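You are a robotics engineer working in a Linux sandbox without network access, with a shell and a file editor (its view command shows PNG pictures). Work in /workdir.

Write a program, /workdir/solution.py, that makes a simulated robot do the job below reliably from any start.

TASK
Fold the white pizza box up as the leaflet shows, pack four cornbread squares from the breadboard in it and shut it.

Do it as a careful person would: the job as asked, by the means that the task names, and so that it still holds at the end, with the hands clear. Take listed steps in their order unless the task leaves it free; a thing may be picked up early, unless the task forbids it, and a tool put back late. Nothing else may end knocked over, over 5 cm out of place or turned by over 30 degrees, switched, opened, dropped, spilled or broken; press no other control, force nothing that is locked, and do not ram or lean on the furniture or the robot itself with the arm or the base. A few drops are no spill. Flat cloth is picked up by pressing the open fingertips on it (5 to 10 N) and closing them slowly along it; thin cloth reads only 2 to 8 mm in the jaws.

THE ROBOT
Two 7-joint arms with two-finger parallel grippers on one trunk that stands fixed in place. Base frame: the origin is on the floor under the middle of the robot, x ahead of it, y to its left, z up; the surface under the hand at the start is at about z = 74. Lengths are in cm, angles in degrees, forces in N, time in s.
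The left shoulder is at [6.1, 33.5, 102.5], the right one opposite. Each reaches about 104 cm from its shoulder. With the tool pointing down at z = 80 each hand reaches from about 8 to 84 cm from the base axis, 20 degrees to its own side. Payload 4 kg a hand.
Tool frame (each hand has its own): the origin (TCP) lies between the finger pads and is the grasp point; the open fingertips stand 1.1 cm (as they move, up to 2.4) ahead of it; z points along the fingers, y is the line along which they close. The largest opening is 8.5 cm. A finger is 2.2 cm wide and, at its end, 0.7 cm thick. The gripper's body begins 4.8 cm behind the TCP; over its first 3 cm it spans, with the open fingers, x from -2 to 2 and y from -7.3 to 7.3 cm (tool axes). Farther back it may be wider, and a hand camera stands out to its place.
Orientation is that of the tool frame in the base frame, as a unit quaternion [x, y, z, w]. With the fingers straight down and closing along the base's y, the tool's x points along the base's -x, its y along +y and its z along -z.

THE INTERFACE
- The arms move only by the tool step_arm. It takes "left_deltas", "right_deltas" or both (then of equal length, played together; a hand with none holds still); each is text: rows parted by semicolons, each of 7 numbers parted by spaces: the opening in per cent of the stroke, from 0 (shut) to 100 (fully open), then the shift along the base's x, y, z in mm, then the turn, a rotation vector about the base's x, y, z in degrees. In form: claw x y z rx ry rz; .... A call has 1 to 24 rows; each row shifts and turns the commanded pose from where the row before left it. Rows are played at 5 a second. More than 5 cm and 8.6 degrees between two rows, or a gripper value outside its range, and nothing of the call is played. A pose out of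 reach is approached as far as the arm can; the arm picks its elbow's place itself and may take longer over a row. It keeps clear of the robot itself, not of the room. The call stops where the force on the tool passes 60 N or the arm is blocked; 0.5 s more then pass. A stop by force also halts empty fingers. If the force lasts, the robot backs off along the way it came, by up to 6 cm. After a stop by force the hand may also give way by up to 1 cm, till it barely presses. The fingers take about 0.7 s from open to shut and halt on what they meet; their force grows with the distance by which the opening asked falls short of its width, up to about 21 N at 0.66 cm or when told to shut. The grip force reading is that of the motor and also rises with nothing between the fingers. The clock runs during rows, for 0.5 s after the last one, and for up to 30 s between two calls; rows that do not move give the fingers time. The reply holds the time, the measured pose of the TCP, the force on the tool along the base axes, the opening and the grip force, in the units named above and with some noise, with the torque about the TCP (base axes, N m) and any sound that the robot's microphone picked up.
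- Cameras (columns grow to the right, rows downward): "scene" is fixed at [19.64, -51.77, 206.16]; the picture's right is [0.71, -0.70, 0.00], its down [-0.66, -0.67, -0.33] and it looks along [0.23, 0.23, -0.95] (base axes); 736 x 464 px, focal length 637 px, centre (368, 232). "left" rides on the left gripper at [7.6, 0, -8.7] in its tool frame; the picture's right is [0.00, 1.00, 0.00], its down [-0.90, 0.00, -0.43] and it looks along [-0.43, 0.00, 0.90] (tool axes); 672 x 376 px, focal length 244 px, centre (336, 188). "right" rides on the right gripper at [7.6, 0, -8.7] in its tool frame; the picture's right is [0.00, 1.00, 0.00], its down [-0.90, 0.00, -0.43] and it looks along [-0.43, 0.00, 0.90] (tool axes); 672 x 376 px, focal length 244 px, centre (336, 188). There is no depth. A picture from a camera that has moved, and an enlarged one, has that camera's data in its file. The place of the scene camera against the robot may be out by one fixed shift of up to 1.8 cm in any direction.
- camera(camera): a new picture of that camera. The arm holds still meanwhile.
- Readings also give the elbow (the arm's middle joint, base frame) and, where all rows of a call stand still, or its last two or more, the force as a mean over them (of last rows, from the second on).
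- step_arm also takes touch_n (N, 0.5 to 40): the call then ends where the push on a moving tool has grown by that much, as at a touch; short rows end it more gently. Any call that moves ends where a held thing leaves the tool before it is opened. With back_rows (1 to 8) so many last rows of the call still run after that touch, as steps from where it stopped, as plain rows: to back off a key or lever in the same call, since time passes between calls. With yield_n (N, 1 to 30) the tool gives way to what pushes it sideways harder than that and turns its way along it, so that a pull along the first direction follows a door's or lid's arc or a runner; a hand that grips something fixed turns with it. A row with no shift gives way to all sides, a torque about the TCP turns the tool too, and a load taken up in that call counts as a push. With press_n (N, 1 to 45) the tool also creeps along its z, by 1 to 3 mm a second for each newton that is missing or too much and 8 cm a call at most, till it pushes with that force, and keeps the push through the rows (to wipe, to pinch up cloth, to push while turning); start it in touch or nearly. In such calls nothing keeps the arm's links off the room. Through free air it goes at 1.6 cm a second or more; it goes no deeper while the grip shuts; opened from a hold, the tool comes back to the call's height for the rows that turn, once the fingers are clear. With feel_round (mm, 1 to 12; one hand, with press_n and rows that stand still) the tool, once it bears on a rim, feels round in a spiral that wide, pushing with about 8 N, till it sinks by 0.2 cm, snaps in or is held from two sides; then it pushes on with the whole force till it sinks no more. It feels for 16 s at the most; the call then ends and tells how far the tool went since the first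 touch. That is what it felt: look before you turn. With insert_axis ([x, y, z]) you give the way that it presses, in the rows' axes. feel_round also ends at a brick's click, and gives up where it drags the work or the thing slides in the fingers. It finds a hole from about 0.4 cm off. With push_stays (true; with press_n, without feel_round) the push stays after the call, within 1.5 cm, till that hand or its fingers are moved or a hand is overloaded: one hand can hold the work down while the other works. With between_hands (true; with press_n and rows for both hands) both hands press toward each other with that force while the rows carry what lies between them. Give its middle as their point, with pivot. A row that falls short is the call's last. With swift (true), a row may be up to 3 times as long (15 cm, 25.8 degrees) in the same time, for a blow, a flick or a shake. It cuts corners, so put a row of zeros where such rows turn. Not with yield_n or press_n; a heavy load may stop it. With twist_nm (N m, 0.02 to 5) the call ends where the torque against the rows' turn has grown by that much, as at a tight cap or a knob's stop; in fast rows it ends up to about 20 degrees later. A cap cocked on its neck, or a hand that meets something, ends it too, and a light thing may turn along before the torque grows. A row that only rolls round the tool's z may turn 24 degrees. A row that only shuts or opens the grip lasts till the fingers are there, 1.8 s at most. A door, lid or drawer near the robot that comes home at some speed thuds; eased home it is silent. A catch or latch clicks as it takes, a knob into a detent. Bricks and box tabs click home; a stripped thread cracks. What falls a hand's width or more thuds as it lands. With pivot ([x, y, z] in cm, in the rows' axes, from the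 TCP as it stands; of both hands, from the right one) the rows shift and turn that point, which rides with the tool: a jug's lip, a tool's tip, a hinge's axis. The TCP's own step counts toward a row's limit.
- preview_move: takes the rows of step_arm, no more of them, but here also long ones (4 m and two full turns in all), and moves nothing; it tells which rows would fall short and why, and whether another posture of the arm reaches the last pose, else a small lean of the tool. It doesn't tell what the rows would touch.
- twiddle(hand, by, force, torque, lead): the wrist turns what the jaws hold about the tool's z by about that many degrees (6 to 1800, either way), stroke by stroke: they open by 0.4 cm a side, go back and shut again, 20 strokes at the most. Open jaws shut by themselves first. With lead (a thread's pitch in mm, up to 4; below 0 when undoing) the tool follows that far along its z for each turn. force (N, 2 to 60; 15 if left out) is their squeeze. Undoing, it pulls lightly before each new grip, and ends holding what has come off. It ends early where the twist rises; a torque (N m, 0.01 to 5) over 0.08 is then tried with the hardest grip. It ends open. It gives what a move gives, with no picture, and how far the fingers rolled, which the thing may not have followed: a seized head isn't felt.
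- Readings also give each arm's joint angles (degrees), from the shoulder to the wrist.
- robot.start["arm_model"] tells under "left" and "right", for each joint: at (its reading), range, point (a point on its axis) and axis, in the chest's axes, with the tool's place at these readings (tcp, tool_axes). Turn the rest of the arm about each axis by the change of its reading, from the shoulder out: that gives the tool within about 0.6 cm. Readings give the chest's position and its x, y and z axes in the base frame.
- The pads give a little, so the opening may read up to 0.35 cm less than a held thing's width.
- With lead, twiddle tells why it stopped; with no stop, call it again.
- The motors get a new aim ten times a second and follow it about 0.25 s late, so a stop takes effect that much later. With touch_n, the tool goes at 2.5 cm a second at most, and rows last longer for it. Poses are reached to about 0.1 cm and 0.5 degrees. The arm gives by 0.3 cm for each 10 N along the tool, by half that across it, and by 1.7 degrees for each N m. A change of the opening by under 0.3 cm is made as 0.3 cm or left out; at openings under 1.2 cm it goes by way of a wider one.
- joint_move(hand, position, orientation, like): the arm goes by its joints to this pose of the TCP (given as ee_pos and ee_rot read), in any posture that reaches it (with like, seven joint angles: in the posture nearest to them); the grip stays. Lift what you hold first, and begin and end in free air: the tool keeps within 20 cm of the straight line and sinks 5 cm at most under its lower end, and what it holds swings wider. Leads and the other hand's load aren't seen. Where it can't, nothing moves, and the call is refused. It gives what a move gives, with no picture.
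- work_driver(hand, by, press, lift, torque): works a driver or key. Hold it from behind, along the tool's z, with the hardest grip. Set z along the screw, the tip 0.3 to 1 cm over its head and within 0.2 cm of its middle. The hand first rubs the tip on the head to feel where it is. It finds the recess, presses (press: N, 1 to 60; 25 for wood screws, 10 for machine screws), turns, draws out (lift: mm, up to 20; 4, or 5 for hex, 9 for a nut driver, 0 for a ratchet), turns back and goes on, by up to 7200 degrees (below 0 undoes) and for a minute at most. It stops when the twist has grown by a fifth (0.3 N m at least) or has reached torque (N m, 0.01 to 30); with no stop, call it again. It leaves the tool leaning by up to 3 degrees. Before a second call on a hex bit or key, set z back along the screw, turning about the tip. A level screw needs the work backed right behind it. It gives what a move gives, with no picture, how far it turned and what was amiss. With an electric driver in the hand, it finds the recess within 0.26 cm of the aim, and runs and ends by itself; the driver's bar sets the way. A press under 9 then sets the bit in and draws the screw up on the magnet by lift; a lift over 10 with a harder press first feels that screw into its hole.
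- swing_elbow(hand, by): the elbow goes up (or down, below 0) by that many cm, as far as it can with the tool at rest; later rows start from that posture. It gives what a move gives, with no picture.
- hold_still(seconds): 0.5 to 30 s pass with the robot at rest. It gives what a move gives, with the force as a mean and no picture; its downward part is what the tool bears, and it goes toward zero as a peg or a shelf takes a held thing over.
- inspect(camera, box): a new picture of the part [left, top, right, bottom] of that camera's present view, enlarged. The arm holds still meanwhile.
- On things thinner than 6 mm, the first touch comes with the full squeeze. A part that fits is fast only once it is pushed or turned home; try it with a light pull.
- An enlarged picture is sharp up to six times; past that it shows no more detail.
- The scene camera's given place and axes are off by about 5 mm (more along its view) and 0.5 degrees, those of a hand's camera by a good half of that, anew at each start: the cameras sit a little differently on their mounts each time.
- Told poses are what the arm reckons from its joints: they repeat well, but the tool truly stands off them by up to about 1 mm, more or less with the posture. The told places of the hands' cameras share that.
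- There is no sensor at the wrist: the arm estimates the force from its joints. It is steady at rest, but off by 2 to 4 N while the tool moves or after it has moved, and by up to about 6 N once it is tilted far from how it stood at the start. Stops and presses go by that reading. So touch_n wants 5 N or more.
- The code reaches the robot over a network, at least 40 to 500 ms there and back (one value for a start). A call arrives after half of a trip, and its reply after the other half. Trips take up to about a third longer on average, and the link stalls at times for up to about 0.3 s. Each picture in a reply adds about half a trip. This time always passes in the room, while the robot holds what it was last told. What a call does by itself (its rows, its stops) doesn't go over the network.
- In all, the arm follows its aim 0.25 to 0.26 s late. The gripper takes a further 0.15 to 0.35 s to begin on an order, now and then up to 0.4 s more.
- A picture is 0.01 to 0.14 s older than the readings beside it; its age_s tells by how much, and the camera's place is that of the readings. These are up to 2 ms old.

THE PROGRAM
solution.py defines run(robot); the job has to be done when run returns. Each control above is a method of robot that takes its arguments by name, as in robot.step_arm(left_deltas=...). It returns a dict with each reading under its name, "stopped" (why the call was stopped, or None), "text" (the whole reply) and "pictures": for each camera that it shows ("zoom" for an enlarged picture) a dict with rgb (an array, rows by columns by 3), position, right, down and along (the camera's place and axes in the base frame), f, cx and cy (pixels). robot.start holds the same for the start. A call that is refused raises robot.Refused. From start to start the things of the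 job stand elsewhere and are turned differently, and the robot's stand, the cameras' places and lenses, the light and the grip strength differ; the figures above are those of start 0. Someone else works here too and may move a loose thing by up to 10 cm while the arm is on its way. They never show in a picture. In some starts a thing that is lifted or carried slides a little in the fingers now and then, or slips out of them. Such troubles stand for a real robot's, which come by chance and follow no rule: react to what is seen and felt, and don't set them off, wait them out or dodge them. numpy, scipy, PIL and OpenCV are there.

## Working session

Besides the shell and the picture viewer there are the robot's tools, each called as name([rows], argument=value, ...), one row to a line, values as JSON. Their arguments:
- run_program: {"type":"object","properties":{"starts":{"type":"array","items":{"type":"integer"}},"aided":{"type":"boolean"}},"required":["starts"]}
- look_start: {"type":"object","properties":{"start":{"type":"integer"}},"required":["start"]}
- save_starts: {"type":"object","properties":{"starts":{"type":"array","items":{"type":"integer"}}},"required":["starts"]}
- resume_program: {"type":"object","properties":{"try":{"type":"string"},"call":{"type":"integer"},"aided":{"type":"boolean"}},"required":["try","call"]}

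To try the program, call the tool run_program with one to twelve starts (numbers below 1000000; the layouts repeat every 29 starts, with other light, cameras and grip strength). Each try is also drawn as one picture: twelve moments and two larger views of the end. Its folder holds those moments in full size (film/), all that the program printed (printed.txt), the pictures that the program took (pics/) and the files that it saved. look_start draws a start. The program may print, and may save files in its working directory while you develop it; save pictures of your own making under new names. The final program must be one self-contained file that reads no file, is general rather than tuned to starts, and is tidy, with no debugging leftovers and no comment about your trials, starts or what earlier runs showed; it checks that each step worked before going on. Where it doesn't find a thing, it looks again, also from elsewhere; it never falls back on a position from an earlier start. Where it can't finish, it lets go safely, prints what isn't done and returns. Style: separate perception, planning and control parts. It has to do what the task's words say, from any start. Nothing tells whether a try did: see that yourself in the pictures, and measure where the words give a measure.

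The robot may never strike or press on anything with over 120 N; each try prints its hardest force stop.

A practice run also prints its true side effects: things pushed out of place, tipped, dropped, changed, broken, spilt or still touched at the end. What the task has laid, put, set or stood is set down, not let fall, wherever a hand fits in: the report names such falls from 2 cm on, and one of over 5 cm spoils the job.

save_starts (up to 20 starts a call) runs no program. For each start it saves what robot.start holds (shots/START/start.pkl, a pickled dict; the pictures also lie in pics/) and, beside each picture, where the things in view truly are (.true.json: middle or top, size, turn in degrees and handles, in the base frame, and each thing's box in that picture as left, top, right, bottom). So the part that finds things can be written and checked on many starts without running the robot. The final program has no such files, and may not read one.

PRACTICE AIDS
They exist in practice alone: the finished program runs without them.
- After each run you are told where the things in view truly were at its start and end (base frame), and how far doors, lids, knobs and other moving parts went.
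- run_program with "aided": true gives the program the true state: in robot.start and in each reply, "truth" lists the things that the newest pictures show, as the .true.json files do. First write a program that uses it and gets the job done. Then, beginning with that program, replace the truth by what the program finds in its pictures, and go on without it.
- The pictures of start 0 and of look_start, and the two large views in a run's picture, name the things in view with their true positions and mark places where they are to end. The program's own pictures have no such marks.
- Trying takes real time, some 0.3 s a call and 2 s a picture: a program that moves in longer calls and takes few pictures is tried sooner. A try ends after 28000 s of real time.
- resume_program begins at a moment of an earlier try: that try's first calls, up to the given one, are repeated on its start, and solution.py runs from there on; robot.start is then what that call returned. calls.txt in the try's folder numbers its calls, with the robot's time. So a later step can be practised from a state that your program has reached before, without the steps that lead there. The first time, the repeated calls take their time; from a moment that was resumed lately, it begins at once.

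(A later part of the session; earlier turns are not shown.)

```bash
cd /workdir; ls; wc -l src/*.py
```

```text
__pycache__
dev
log.txt
mk
mkdev
mkfinal
pics
runs
shots
solution.py
src
start0
tools
work
  163 src/a_geom.py
  319 src/b_see.py
  535 src/c_plan.py
  235 src/d_ctrl.py
  379 src/e_job.py
 1631 total
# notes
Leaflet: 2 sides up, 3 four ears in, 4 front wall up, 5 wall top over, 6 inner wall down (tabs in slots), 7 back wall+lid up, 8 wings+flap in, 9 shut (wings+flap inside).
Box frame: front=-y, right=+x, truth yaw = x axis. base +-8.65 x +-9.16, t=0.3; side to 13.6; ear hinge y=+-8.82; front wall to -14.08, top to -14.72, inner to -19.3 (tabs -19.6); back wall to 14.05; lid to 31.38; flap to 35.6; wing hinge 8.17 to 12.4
Gripper (Robotiq 2F85, tool frame, shut): pads z -1.5..2.3(2.4), x+-1.1, y+-0.7; finger backs to z=1.7,y+-1.25,x+-0.75; linkage (y+-2.9,z-2.2)->(y+-6.2,z-6.5), x+-1.7; body r 3.7 from z=-10; camera cube x 6.5..9.8,z -11.6..-8.4; block x -5.3..-3,z -12.2..-8.4; vision module x 4..9,y+-5,z-16..-13
step_arm gives no pictures. truth limited to ~16 things. dev: ./mk dev/lib0.py dev/eN.py -> solution.py ; tools/mont.py out cols scale files
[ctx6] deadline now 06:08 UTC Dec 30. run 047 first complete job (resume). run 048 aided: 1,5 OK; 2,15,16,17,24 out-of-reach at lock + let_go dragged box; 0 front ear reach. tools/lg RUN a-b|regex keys
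```

```bash
cd /workdir; cat src/a_geom.py src/c_plan.py
```

```text
import itertools
import re

import cv2
import numpy as np
from scipy.optimize import least_squares
from scipy.spatial.transform import Rotation


class Trouble(Exception):
    """A step did not go as it should."""


# ======================================================================================
# Geometry: lengths in cm, angles in degrees
# ======================================================================================
EX, EY, UP = np.eye(3)
TABLE_Z = 74.0


def vec(*values):
    return np.array(values, float)


def unit(v):
    return np.asarray(v, float) / np.linalg.norm(v)


def wrap(angle):
    return (angle + 180) % 360 - 180


def azimuth(v):
    return np.degrees(np.arctan2(v[1], v[0]))


def cos_sin(angle):
    return np.cos(np.radians(angle)), np.sin(np.radians(angle))


def heading(angle):
    return vec(*cos_sin(angle), 0)


def rotation(vector):
    return cv2.Rodrigues(np.radians(np.asarray(vector, float)))[0]


def turn(axis, angle):
    return rotation(unit(axis) * angle)


def rotation_vector(R):
    return np.degrees(Rotation.from_matrix(R).as_rotvec())


def axes(z, x):
    """The orientation whose z is the given one and whose x is as near as can be to x."""
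    z = unit(z)
    x = unit(x - z * (x @ z))
    return np.column_stack([x, np.cross(z, x), z])


# ======================================================================================
# The box: rigid panels on creases, described as the flat blank lies
# (origin under the middle of the base, x along the front wall, y toward the lid)
# ======================================================================================
CARD = 0.3
SIDE_X, BASE_Y, EAR_Y, WALL = 8.65, 9.16, 8.82, 4.95
LID_Y, WING_X, FLAP_Y, TUCK = 14.05, 8.2, 31.38, 4.17


def both_sides(half):
    return half + [(-x, y) for x, y in reversed(half)]


def make_panels():
    """name: (parent, middle of its crease, direction away from the crease, outline)"""
    panels = {
        "base": (None, None, None, both_sides([(SIDE_X, -BASE_Y), (SIDE_X, BASE_Y)])),
        "front": ("base", (0, -BASE_Y), -EY, both_sides([(8.8, -14.08), (8.8, -BASE_Y)])),
        "top": ("front", (0, -14.08), -EY, both_sides([(8.4, -14.72), (8.4, -14.08)])),
        "inner": ("top", (0, -14.72), -EY, both_sides([(8.1, -19.45), (8.4, -14.72)])),
        "back": ("base", (0, BASE_Y), EY, both_sides([(8.7, BASE_Y), (8.7, LID_Y)])),
        "lid": ("back", (0, LID_Y), EY, both_sides([(8.3, LID_Y), (8.3, FLAP_Y)])),
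        "flap": ("lid", (0, FLAP_Y), EY, both_sides([(7.8, FLAP_Y), (6.6, 35.57)])),
    }
    side = [(SIDE_X, -8.85), (13.6, -8.85), (13.6, 8.85), (SIDE_X, 8.85)]
    ear = [(9.0, EAR_Y), (13.4, EAR_Y), (13.4, 12.63), (12.4, 14.6), (9.0, 14.6)]
    wing = [(WING_X, 14.77), (9.28, 15.03), (10.33, 15.92), (11.29, 17.24), (12.35, 19.33),
            (12.35, 29.24), (WING_X, 30.87)]
    for sx in (1, -1):
        panels["side", sx] = ("base", (sx * SIDE_X, 0), sx * EX, [(sx * x, y) for x, y in side])
        panels["wing", sx] = ("lid", (sx * WING_X, 24), sx * EX, [(sx * x, y) for x, y in wing])
        for sy in (1, -1):
            panels["ear", sx, sy] = (("side", sx), (sx * 11.2, sy * EAR_Y), sy * EY,
                                     [(sx * x, sy * y) for x, y in ear])
    return panels


PANELS = make_panels()
SIDES, WINGS = ([(name, 1), (name, -1)] for name in ("side", "wing"))
CORNERS = [vec(*[(x, y, z) for x, y in panel[3] for z in (0, CARD)]) for panel in PANELS.values()]
CAKE, BEVEL, BOARD = (4.6, 5.2, 3.0), 0.33, 1.0


class Box:
    """Where the box lies on the table and how far each crease is folded."""

    def __init__(self, x, y, yaw, folds=None):
        self.centre, self.yaw, self.folds = vec(x, y, TABLE_Z), yaw, dict(folds or {})
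        self.R = turn(UP, yaw)

    def folded(self, folds):
        return Box(*self.centre[:2], self.yaw, {**self.folds, **folds})

    def angle(self, panel):
        return self.folds.get(panel, 0.0)

    def moved(self, x, y, yaw):
        return Box(x, y, yaw, self.folds)

    def point(self, x, y, z=0.0):
        return self.centre + self.R @ vec(x, y, z)

    def local(self, points):
        return (points - self.centre) @ self.R

    def holds(self, point):
        return max(abs(self.local(point)[:2])) < SIDE_X

    def frame(self, panel):
        """(R, t) that takes the flat blank's coordinates on this panel into the room."""
        parent, crease, out, _ = PANELS[panel]
        if parent is None:
            return self.R, self.centre
        R, t = self.frame(parent)
        fold, pivot = rotation(vec(out[1], -out[0], 0) * self.angle(panel)), vec(*crease, CARD / 2)
        return R @ fold, t + R @ (pivot - fold @ pivot)

    def solids(self):
        """The corners of each panel, in the room."""
        frames = [self.frame(panel) for panel in PANELS]
        return [corners @ R.T + t for corners, (R, t) in zip(CORNERS, frames)]

    def rims(self):
        """Points along the edges of all panels."""
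        return np.vstack([np.linspace(a, b, int(np.linalg.norm(b - a) / 1.5) + 2)
                          for corners in self.solids() for a, b in zip(corners[::2], np.roll(corners[::2], 1, axis=0))])


class Square:
    """A cornbread square: the middle of its underside, its heading and its size."""

    def __init__(self, x, y, z, yaw, size=CAKE):
        self.foot, self.yaw, self.size = vec(x, y, z), yaw, vec(*size)

    def solids(self):
        signs = vec(*itertools.product((-1, 1), repeat=3))
        corners = np.vstack([signs * (self.size / 2 - BEVEL * (1 - face)) for face in np.eye(3)])
        return [corners @ turn(UP, self.yaw).T + self.foot + self.size[2] / 2 * UP]


# ======================================================================================
# Planning: hand poses are (position of the TCP, orientation, opening in cm)
# ======================================================================================
HANDS = ("left", "right")
OTHER = {"left": "right", "right": "left"}
SHOULDER = {"left": vec(6.1, 33.5, 102.5), "right": vec(6.1, -33.5, 102.5)}
UPPER_ARM, FOREARM = 42.0, 31.4
WRIST = 31.0                 # from the TCP back to the wrist joint
REACH = (26.0, 72.5)         # from shoulder to wrist
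MOST_ROLL = 150.0
REST_JOINTS = {"left": [20, 6, 0, 105, 0, 69, -20], "right": [-27, 10, 0, 101, 0, 69, 27]}
CAMERA = vec(7.6, 0, -8.7)
STROKE, PAD = 8.5, 0.6
SPRING = 22.0                # N cm with which a crease resists
GIVE = vec(0.082, 0.05)      # cm per N by which an upright hand gives sideways and upward
HAND_BALLS = np.array([      # x, y, z, radius in the tool frame
    (0, 0, 1.3, 1.1), (0, 0, -1, 1.8), (0, 2.4, -3.5, 2.0), (0, -2.4, -3.5, 2.0), (0, 4.3, -6, 2.3),
    (0, -4.3, -6, 2.3), (0, 0, -7, 3.3), (0, 0, -11, 4.2), (-3.6, 0, -10.2, 2.3), (8, 0, -10, 2.4),
    (6.5, 2.6, -14.5, 3.0), (6.5, -2.6, -14.5, 3.0), (0, 0, -17, 4.8), (0, 0, -24, 5.0), (0, 0, -31, 6.0)])


# ---- poses and what the arms can do ----------------------------------------------------
def tip_length(opening):
    """How far the fingertips stand ahead of the TCP."""
    return np.interp(opening, [0, 2, 3.5, 5.1, 6.5, 7.5, 8.5], [2.4, 2.38, 2.27, 2.05, 1.75, 1.45, 1.1])


def leaning(x, toward=None, angle=0.0):
    """Fingers down with the camera toward x; the hand then leans by angle."""
    R = axes(-UP, x)
    return turn(np.cross(UP, toward), angle) @ R if angle else R


def tips_at(point, R, opening=0.0, x=0.0, y=0.0):
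    """The pose that puts the place (x, y) of the plane of the fingertips on the point."""
    return point - R @ vec(x, y, tip_length(opening)), R, opening


def tip(pose, x=0.0, y=0.0):
    return pose[0] + pose[1] @ vec(x, y, tip_length(pose[2]))


def shifted(pose, by):
    return pose[0] + by, pose[1], pose[2]


def raised(pose, by):
    return shifted(pose, by * UP)


def backed(pose, by):
    return shifted(pose, -by * pose[1][:, 2])


def opened(pose, opening):
    return pose[0], pose[1], opening


def swing_and_twist(R):
    axis = np.cross(-UP, R[:, 2])
    size = np.linalg.norm(axis)
    swing = axis / size * np.degrees(np.arctan2(size, -R[2, 2])) if size > 1e-6 else np.zeros(3)
    return swing, azimuth(rotation(-swing) @ R[:, 0])


def wrist_offset(hand, pose):
    return pose[0] - WRIST * pose[1][:, 2] - SHOULDER[hand]


def wrist_roll(hand, pose):
    """About the angle of the last joint: 0 with the camera away from the shoulder."""
    return wrap(swing_and_twist(pose[1])[1] - azimuth(wrist_offset(hand, pose)))


def most_roll(hand, poses):
    return max(abs(wrist_roll(hand, pose)) for pose in poses)


def span_margin(spans):
    return np.minimum(spans - REACH[0], REACH[1] - spans)


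def reach_margin(hand, poses):
    return span_margin(np.linalg.norm([wrist_offset(hand, pose) for pose in poses], axis=1)).min()


def balls(poses):
    return np.vstack([np.column_stack([pose[0] + HAND_BALLS[:, :3] @ pose[1].T, HAND_BALLS[:, 3]]) for pose in poses])


def arm_balls(hand, poses):
    """The balls of the hand and of the forearm, with the elbow straight up."""
    forearms = []
    for pose in poses:
        wrist = wrist_offset(hand, pose)
        span, (ahead, _, above) = np.linalg.norm(wrist), axes(wrist, UP).T[::-1]
        along = min((span ** 2 + UPPER_ARM ** 2 - FOREARM ** 2) / (2 * span), UPPER_ARM)
        elbow = along * ahead + np.sqrt(UPPER_ARM ** 2 - along ** 2) * above
        forearms += [(*(SHOULDER[hand] + place), 6.5) for place in np.linspace(elbow, wrist, 5)[:-1]]
    return np.vstack([balls(poses), forearms])


def gap(some, others):
    """The least distance between two sets of balls, or of balls and points."""
    distances = np.linalg.norm(some[:, None, :3] - others[:, :3], axis=2)
    return (distances - some[:, 3:] - others[:, 3:].sum(axis=1)).min(initial=np.inf)


def room_gap(room, some):
    return (room.clearance(some[..., :3]) - some[..., 3]).min(axis=-1)


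def steps_between(start, end, step):
    return max(np.linalg.norm(end[0] - start[0]) / step, np.linalg.norm(rotation_vector(end[1] @ start[1].T)) / 8.3, 1)


def part_way(start, end, part):
    return start[0] + part * (end[0] - start[0]), rotation(part * rotation_vector(end[1] @ start[1].T)) @ start[1], end[2]


def within_reach(hand, pose):
    wrist = wrist_offset(hand, pose)
    level = np.hypot(*wrist[:2])
    allowed = np.clip(level, REACH[0] + 2, np.sqrt((REACH[1] - 1) ** 2 - wrist[2] ** 2))
    return shifted(pose, (allowed / level - 1) * wrist * (1, 1, 0))


def route(hand, start, roll, goal, height, other):
    """Up to the height, across with the wrist kept in range and clear of the other hand, and down to the goal."""
    ends = [raised(pose, max(0, height - pose[0][2])) for pose in (start, goal)]
    (swing0, twist0), (swing1, twist1) = (swing_and_twist(pose[1]) for pose in ends)
    twist0 = azimuth(wrist_offset(hand, start)) + roll + wrap(wrist_roll(hand, start) - roll)
    twist1 = azimuth(wrist_offset(hand, goal)) + wrist_roll(hand, goal)
    swept = abs(twist1 - twist0) + np.linalg.norm(swing1 - swing0)
    count = int(np.ceil(max(np.linalg.norm(ends[1][0] - ends[0][0]) / 4.2, swept / 8, 1)))
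    options, obstacle = [], arm_balls(OTHER[hand], [other])
    for bow in sorted(itertools.product(range(-24, 25, 8), repeat=2), key=np.linalg.norm):
        path = [within_reach(hand, (ends[0][0] + u * (ends[1][0] - ends[0][0]) + np.sin(np.pi * u) * vec(*bow, 0),
                                    rotation(swing0 + u * (swing1 - swing0)) @ axes(-UP, heading(twist0 + u * (twist1 - twist0))),
                                    goal[2] if u else start[2]))
                for u in np.linspace(0, 1, count + 1)]
        options.append((gap(arm_balls(hand, path), obstacle) - 0.05 * np.linalg.norm(bow), path))
        if options[-1][0] > min(3, gap(arm_balls(hand, ends), obstacle) - 0.7):
            break
    return max(options, key=lambda option: option[0])[1] + [goal]


def rest_pose(hand):
    return vec(38, 22 if hand == "left" else -50, 102), leaning(EX), 0.0


def view_pose(hand, target, offset, up, opening=0.0):
    """The camera at the offset from its target, or as nearly so as the arm reaches; up is the picture's top."""
    inward = unit((SHOULDER[hand] - target) * (1, 1, 0))
    for short in range(0, 60, 3):
        eye = target + offset + short * inward
        R = axes(target - eye, up) @ turn(EY, 9)
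        pose = eye - R @ CAMERA, R, opening
        if np.linalg.norm(wrist_offset(hand, pose)) < REACH[1] - 2:
            break
    return pose


def holding_pose(box, x, y, toward, angle):
    """Shut fingertips on the flat card at (x, y), the hand leaning with its camera on top."""
    return tips_at(box.point(x, y, CARD), leaning(-toward, toward, angle), x=-0.9)


def base_hold(box, hand):
    """The left hand holds the base down from the front, the right one from the back."""
    side = -1 if hand == "left" else 1
    return holding_pose(box, -1, 4.5 * side, heading(box.yaw + side * 90 + 20), 38)


# ---- creases -----------------------------------------------------------------------------
LENGTH = {"side": WALL, "wing": TUCK, "flap": TUCK, "top": 5.22, "front": 4.92, "back": 4.89}


def along_panel(angle, radius, outside=0.0):
    """From a crease, radius along a panel at this angle and then toward its outer face."""
    return radius * vec(*cos_sin(angle)) + outside * vec(*cos_sin(angle - 90))


def on_panel(angle, radius, outside=CARD / 2):
    return vec(0, CARD / 2) + along_panel(angle, radius, outside)


class Crease:
    """A crease that lies flat on the table, seen in section: u runs outward, z upward."""

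    def __init__(self, box, panel, along=0.0, flip=1):
        _, middle, out, _ = PANELS[panel]
        self.panel, self.out = panel, box.R @ out
        self.axis = flip * np.cross(UP, self.out)
        self.origin = box.point(*middle) + along * np.cross(UP, self.out)
        self.length = LENGTH[panel if isinstance(panel, str) else panel[0]]

    @classmethod
    def for_hand(cls, hand, box, panel, along=0.0):
        """With the hand the way round that rolls its wrist less."""
        return min((cls(box, panel, along, flip) for flip in (1, -1)), key=lambda crease: most_roll(hand, [crease.push(5, 0)]))

    def tips(self, u, z, lean=0.0, opening=0.0, inward=0.0):
        """Fingertips at (u, z), the hand leaning outward; inward picks a place across the tips."""
        R = leaning(self.axis, self.out, lean)
        return tips_at(self.origin + u * self.out + z * UP, R, opening, y=-inward * np.sign(R[:, 1] @ self.out))

    def push(self, u, z, lean=0.0):
        """The inner edge of the shut fingertips at (u, z)."""
        return self.tips(u, z, lean, inward=PAD)

    def straddle(self, outer, lean, opening, squeeze=0.0):
        """Open fingers with the outer one's tip at the given place."""
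        return opened(self.tips(*outer, lean, opening, inward=-opening / 2), max(0.0, opening - squeeze))

    def on_edge(self, angle, thrust, spring, lean=0.0):
        """A finger that bears on the free edge with the thrust and carries it against its spring."""
< truncated lines 381-424 >
...    holds += [(min(margin, 3) + 3 * clear - cost, hold, parts)] * int(clear > -0.5)
    return holds


def plan_fold(box, room, panels, tops):
    """How the right hand folds one of these panels while the left holds the blank: (crease, hold, top)."""
    options = []
    for panel in panels:
        for along in (-5.5, -3, 0, 3, 5.5) if panel in SIDES else (-3, 0, 3):
            holds = plan_holds(box, room, panel, along)
            for flip, top in itertools.product((1, -1), tops):
                crease = Crease(box, panel, along, flip)
                work = crease.outline(top)
                parts, margin = balls(work), reach_margin("right", work)
                clear = min(room_gap(room, parts), tip(work[0])[0] - NEAREST_X + 1.5, 1.5)
                if margin > 1 and clear > -0.7 and most_roll("right", work) < MOST_ROLL:
                    own = min(margin, 4) + 2 * clear + 0.04 * top - 0.15 * abs(along)
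                    gaps = [gap(parts, held) for _, _, held in holds]
                    options += [(own + score + min(between, 3) + 2 * min(between, 1), crease, hold, top)
                                for (score, hold, _), between in zip(holds, gaps)
                                if between > -0.8 and backed(hold, WRIST)[0][1] > work[0][0][1] + 4]
    if not options:
        raise Trouble("the hands can't both reach the box")
    return max(options, key=lambda option: option[0])[1:]


class Ear:
    """Poses of a hand that takes an ear from above and turns it about its upright crease."""
    TOP = 142

    def __init__(self, hand, box, panel):
        self.box, self.panel, self.start = box, panel, float(np.clip(box.angle(panel), -8, 60))
        rolls = {}
        for self.flip in (1, -1):
            rolls[self.flip] = most_roll(hand, self.outline())
        self.flip = min(rolls, key=rolls.get)

    def pose(self, angle, height=2.7, opening=0.0, wall=90.0):
        _, sx, sy = self.panel
        R, t = self.box.folded({("side", sx): wall, self.panel: angle}).frame(self.panel)
        return tips_at(R @ vec(sx * (SIDE_X + height), sy * (EAR_Y + 3.6), CARD / 2) + t, R @ axes(-sx * EX, self.flip * EY), opening)

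    def approach(self, height):
        return self.pose(self.start, height, 3.5, self.box.angle(("side", self.panel[1])))

    def outline(self):
        return [self.pose(angle) for angle in np.linspace(0, self.TOP, 5)] + [self.pose(0, 8)]


class Front:
    """Poses of the left hand that roll the front wall, its top and the inner wall over the ears."""

    def __init__(self, box):
        self.box = box
        self.near, self.far = (Crease.for_hand("left", box, "front", along) for along in (3, -4.5))

    @staticmethod
    def inner_point(wall, bend, radius, outside=0.0):
        """A place on the inner wall when it is bent by this much against the front wall."""
        top = np.interp(bend, [60, 110, 143, 155, 165, 172, 180], [0, 10, 12, 36, 56, 70, 90])
        return on_panel(wall, LENGTH["front"], 0) + along_panel(wall + top, 0.64) + along_panel(wall + bend, radius, outside)

    def grip(self, wall, bend, radius=2.2, opening=0.0):
        return self.near.tips(*self.inner_point(wall, bend, radius), 90 - wall - bend, opening)

    def scoop(self):
        """The open hand gets one finger under the front wall and sets it upright."""
        under = [self.far.straddle(place, 50, STROKE) for place in ((8, 6), (7, 2), (3.9, 2))]
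        up = [self.far.straddle(on_panel(wall, 4.3), np.interp(wall, [50, 84], [55, 70]) if wall > 50 else 50 + (wall - 30) / 4, STROKE)
              for wall in np.linspace(30, 84, 10)]
        return under + up + [self.far.straddle(on_panel(84, 4.3), 70, opening) for opening in np.linspace(8.1, 4.9, 9)]

    def roll(self):
        """The other finger then turns the inner wall down, till both pinch the double wall."""
        path = []
        for bend in range(45, 181, 5):
            wall = np.interp(bend, [45, 90, 130, 165], [84, 85, 88, 91])
            inner = self.inner_point(wall, bend, np.interp(bend, [80, 180], [3.8, 3.3]), CARD / 2)
            outer = on_panel(wall, np.interp(bend, [45, 90, 120, 145, 180], [4.3, 3.8, 2.7, 1.9, 1.7]))
            across, sag = inner - outer, vec(0, np.interp(bend, [60, 100, 130, 160], [0, 0.3, 0.2, 0]))
            path += [self.far.straddle(outer - sag, max(0, azimuth(across * (-1, 1))), np.linalg.norm(across),
                                         np.interp(bend, [60, 100], [0, 0.2]))] * 2
        return path

    def top(self):
        """The right fingertips on the top of the double wall."""
        R = leaning(-self.box.R @ EY, self.box.R @ EX, 20)
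        return tips_at(self.box.point(7, 0.5 - BASE_Y, 5.55), R, y=-PAD * np.sign(R[2, 1]))


class Lid:
    """Poses for the lid; its angle is that of the back wall and of its own crease together."""
    SPAN, LENGTH = 7.5, FLAP_Y - LID_Y

    def __init__(self, box):
        self.box, self.crease = box, Crease.for_hand("right", box, "back")
        self.out = self.crease.out

    @staticmethod
    def point(angle, radius, outside=0.0, wall=90.0):
        return on_panel(min(angle, wall), LENGTH["back"], 0) + along_panel(angle, radius, outside)

    def flap_point(self, angle, flap, radius, outside=0.0, wall=90.0):
        return self.point(angle, self.LENGTH, 0, wall) + along_panel(angle + flap, radius, outside)

    def base_hold(self):
        """The left fingertips hold the empty box down, from the side."""
        return holding_pose(self.box, -1, -2, self.box.R @ EX, 38)

    def wall_hold(self):
        """The left fingertips hold the full box down by the top of its front wall, out of the lid's way."""
        return raised(holding_pose(self.box, 5, 0.32 - BASE_Y, heading(self.box.yaw - 35), 46), WALL)

    def by_flap(self, angle, flap, radius=2.4, opening=0.0):
        """The right hand on the flap; a slight pull keeps the lid in line with the back wall."""
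        pull = along_panel(angle, np.interp(angle, [0, 60], [0, 0.3]))
        place = self.flap_point(angle, flap, radius, wall=min(0.9 * angle, 89)) + pull
        return self.crease.tips(*place, 90 - angle - flap, opening)

    def astride(self, angle):
        """One finger of the open right hand on the lid; near the end the other backs the back wall."""
        if angle >= 146:
            behind = vec(0.25, 3.8)
            place = min((self.point(angle, radius, CARD / 2) for radius in np.arange(4, 9, 0.05)),
                        key=lambda place: abs(np.linalg.norm(place - behind) - self.SPAN))
            lean = azimuth((place - behind) * (-1, 1))
        else:
            place = self.point(angle, np.interp(angle, [40, 70, 100, 146], [16, 14.5, 11, 6.15]), CARD / 2)
            lean = np.interp(angle, [40, 90, 146], [60, 50, 42])
        return self.crease.tips(*place, lean, self.SPAN, inward=self.SPAN / 2 + np.interp(angle, [100, 140], [0.6, 0]))

    def finger(self, u, z):
        """The edge of the left fingertips, from the front, at this place of the back crease's section."""
        return tips_at(self.box.point(0, BASE_Y + u, z), leaning(-self.out, -self.out, 10), x=-1.1)

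    def tucking(self, angle, flap):
        return self.finger(*self.flap_point(angle, flap, 3.0, CARD / 2))


# ---- squares -----------------------------------------------------------------------------
SLOTS = ((-3.4, 3.5), (3.4, 3.5), (-3.4, -3.0), (3.4, -3.0))


def square_grip(foot, ahead, tilt, opening):
    return tips_at(foot + 1.3 * UP + 0.85 * np.tan(np.radians(tilt)) * ahead, leaning(ahead, -ahead, tilt), opening)


def plan_transfer(square, others, box, slot):
    """How the left hand takes a square and sets it down in the box: (grip, place)."""
    rims = box.rims()
    obstacles = np.vstack([rims[rims[:, 2] > TABLE_Z + 1]] + [other.solids()[0] for other in others])
    options = []
    for quarter, tilt in itertools.product(range(4), range(10, 23 if slot[1] < 0 else 39, 4)):
        width = square.size[1 - quarter % 2]
        grip = square_grip(square.foot, heading(square.yaw + 90 * quarter), tilt, width)
        place = square_grip(box.point(*slot, CARD + 0.1), box.R @ EY, tilt, width)
        margin = reach_margin("left", [grip, raised(grip, 7), place, raised(place, 7)])
        fingers = vec(*[(*tip(grip, y=side * (width / 2 + 1.3)), 0.7) for side in (1, -1)])
        room = gap(np.vstack([fingers, balls([grip])[4:]]), obstacles)
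        if margin > 0.5 and most_roll("left", [grip]) < MOST_ROLL:
            score = min(margin, 3) + 3 * min(room, 0.7) - 0.06 * tilt - 3 * width - 0.005 * most_roll("left", [grip])
            options.append((score, grip, place))
    return max(options, key=lambda option: option[0])[1:] if options else None


def choose_square(squares, box, slot):
    """The farthest of the squares that the left hand can take to this place, and its grip on it."""
    for square in sorted(squares, key=lambda square: -np.linalg.norm(square.foot - SHOULDER["left"])):
        plan = slot and plan_transfer(square, [other for other in squares if other is not square], box, slot)
        if plan:
            return square, plan[0]
    raise Trouble("no square can be brought into the box")


def free_slot(box, packed):
    """A place in the box for the next square, as near to one of the usual four as there is room."""
    taken = [box.local(square.foot) for square in packed]
    places = [(np.hypot(x - slot[0], y - slot[1]) + 0.1 * index, (x, y))
              for index, slot in enumerate(SLOTS)
              for x in slot[0] + np.arange(-3, 3.1, 0.25) for y in slot[1] + np.arange(-3, 3.1, 0.25)
              if abs(x) < 4.2 and -4.3 < y < 5.4
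              and all(abs(x - other[0]) > 6.2 or abs(y - other[1]) > 5.7 for other in taken)]
    return min(places)[1] if places else None


# ---- where on the table the box is worked on -----------------------------------------------
def side_work(box):
    toward = heading(azimuth(SHOULDER["left"] - box.centre))
    right = Crease.for_hand("right", box, min(SIDES, key=box.angle)).outline(150)
    return {"left": [holding_pose(box, 0, 0, toward, 30), base_hold(box, "left")], "right": right}


def wall_work(box):
    front = Front(box)
    right = [base_hold(box, "right"), front.top()]
    left = [base_hold(box, "left"), front.grip(0, 66), front.grip(58, 62)]
    left += Crease.for_hand("left", box, "top").outline(90) + front.scoop()[::3] + front.roll()[::18]
    for sx in (1, -1):
        right += Ear("right", box, ("ear", sx, 1)).outline()
        left += Ear("left", box, ("ear", sx, -1)).outline()
    return {"left": left, "right": right}


def lid_work(box):
    lid, toward = Lid(box), heading(azimuth(SHOULDER["left"] - box.point(0, 22)))
    right = [lid.by_flap(angle, 45) for angle in (0, 50, 105)] + [lid.astride(angle) for angle in (30, 171)]
    for panel in WINGS + ["flap"]:
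        right += Crease.for_hand("right", box, panel).outline(120)
    left = [raised(holding_pose(box, 0, 22, toward, 42), 8), lid.base_hold(), lid.wall_hold(), lid.tucking(149, 40)]
    left += [raised(square_grip(box.point(*slot), box.R @ EY, 14, 5), 7) for slot in SLOTS]
    return {"left": left, "right": right}


def carried(points, places):
    """Points given in the box's frame, in the room for each of the places (x, y, yaw)."""
    c, s = (value[..., None] for value in cos_sin(places[..., 2]))
    x, y, z = points[:, :3].T
    return np.stack([places[..., :1] + c * x - s * y, places[..., 1:2] + s * x + c * y, TABLE_Z + z + 0 * c], axis=-1)


def shortfall(value, wanted):
    return np.maximum(0, wanted - value) ** 2


def plan_place(box, room, work):
    """Where both hands have the most room and reach for the work; None if the box is well placed."""
    usual = box.moved(48, -20, 180)
    places = vec(*itertools.product(range(36, 57), range(-36, -3), range(150, 211, 5)), (*box.centre[:2], box.yaw))

    def everywhere(points):
        return carried(usual.local(points[:, :3]), places)

    cost = 0.004 * ((places[:, 0] - 48) ** 2 + (places[:, 1] + 20) ** 2 + wrap(places[:, 2] - 180) ** 2)
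    cost += 6 * shortfall(room.clearance(everywhere(usual.rims())).min(axis=1), 1.5)
    for hand, poses in work(usual).items():
        parts = balls(poses)
        parts = parts[parts[:, 2] - parts[:, 3] < TABLE_Z + 14]
        wrists = everywhere(vec(*[SHOULDER[hand] + wrist_offset(hand, pose) for pose in poses]))
        cost += 2 * shortfall(span_margin(np.linalg.norm(wrists - SHOULDER[hand], axis=2)).min(axis=1), 2.5)
        cost += shortfall((room.clearance(everywhere(parts)) - parts[:, 3]).min(axis=1), 1.5)
        tips = everywhere(vec(*map(tip, poses)))
        cost += 2 * shortfall(np.where(tips[..., 2] < TABLE_Z + 1, tips[..., 0], np.inf).min(axis=1), NEAREST_X)
    step = abs(places[cost.argmin()] - places[-1])
    near = max(step[:2]) < 1.2 and abs(wrap(step[2])) < 3.5
    return None if near or cost[-1] < cost.min() + 2.5 else box.moved(*places[cost.argmin()])


def plan_slide(box, goal, room):
    """How the right hand slides the box to the goal by a raised side: (crease, path of the grip)."""
    turned = wrap(goal.yaw - box.yaw)
    u = np.linspace(0, 1, int(max(np.linalg.norm(goal.centre - box.centre) / 1.5, abs(turned) / 4, 6)) + 1)[:, None]
    bows = vec(*itertools.product(range(-12, 13, 3), range(-12, 13, 3), (-0.9, -0.45, 0, 0.45, 0.9)))[:, None]
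    places = (vec(*box.centre[:2], box.yaw) + u * vec(*(goal.centre - box.centre)[:2], turned)
              + u * (1 - u) * bows * (4, 4, turned))

    def everywhere(points):
        return carried(box.local(points[:, :3]), places)

    rims = everywhere(box.rims()[::2])
    cost = 0.01 * np.abs(bows[:, 0]) @ (1, 1, 5) + shortfall(room.clearance(rims).min(axis=2), 1.5).mean(axis=1) * 10
    cost += shortfall(rims[..., 0].min(axis=(1, 2)), 17) + shortfall(places[..., 0].min(axis=1), NEAREST_X + 5)
    options = []
    for sx, flip in itertools.product((1, -1), repeat=2):
        if box.angle(("side", sx)) > 52:
            crease = Crease(box, ("side", sx), 0, flip)
            grip = crease.tips(0, 2.4)
            wrists = everywhere(vec(SHOULDER["right"] + wrist_offset("right", grip)))[:, :, 0] - SHOULDER["right"]
            bearing = np.degrees(np.arctan2(wrists[..., 1], wrists[..., 0]))
            roll = np.abs(wrist_roll("right", grip) + places[..., 2] - box.yaw - bearing + bearing[:, :1]).max(axis=1)
            parts = balls([grip])
            total = (cost + shortfall(span_margin(np.linalg.norm(wrists, axis=2)).min(axis=1), 2) + 0.002 * roll
                     + shortfall(MOST_ROLL, roll) + shortfall((room.clearance(everywhere(parts)) - parts[:, 3]).min(axis=(1, 2)), 0.5))
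            path = [Crease(box.moved(*place), ("side", sx), 0, flip).tips(0, 2.4) for place in places[total.argmin()]]
            options.append((total.min(), crease, path))
    return min(options, key=lambda option: option[0])[1:]
```

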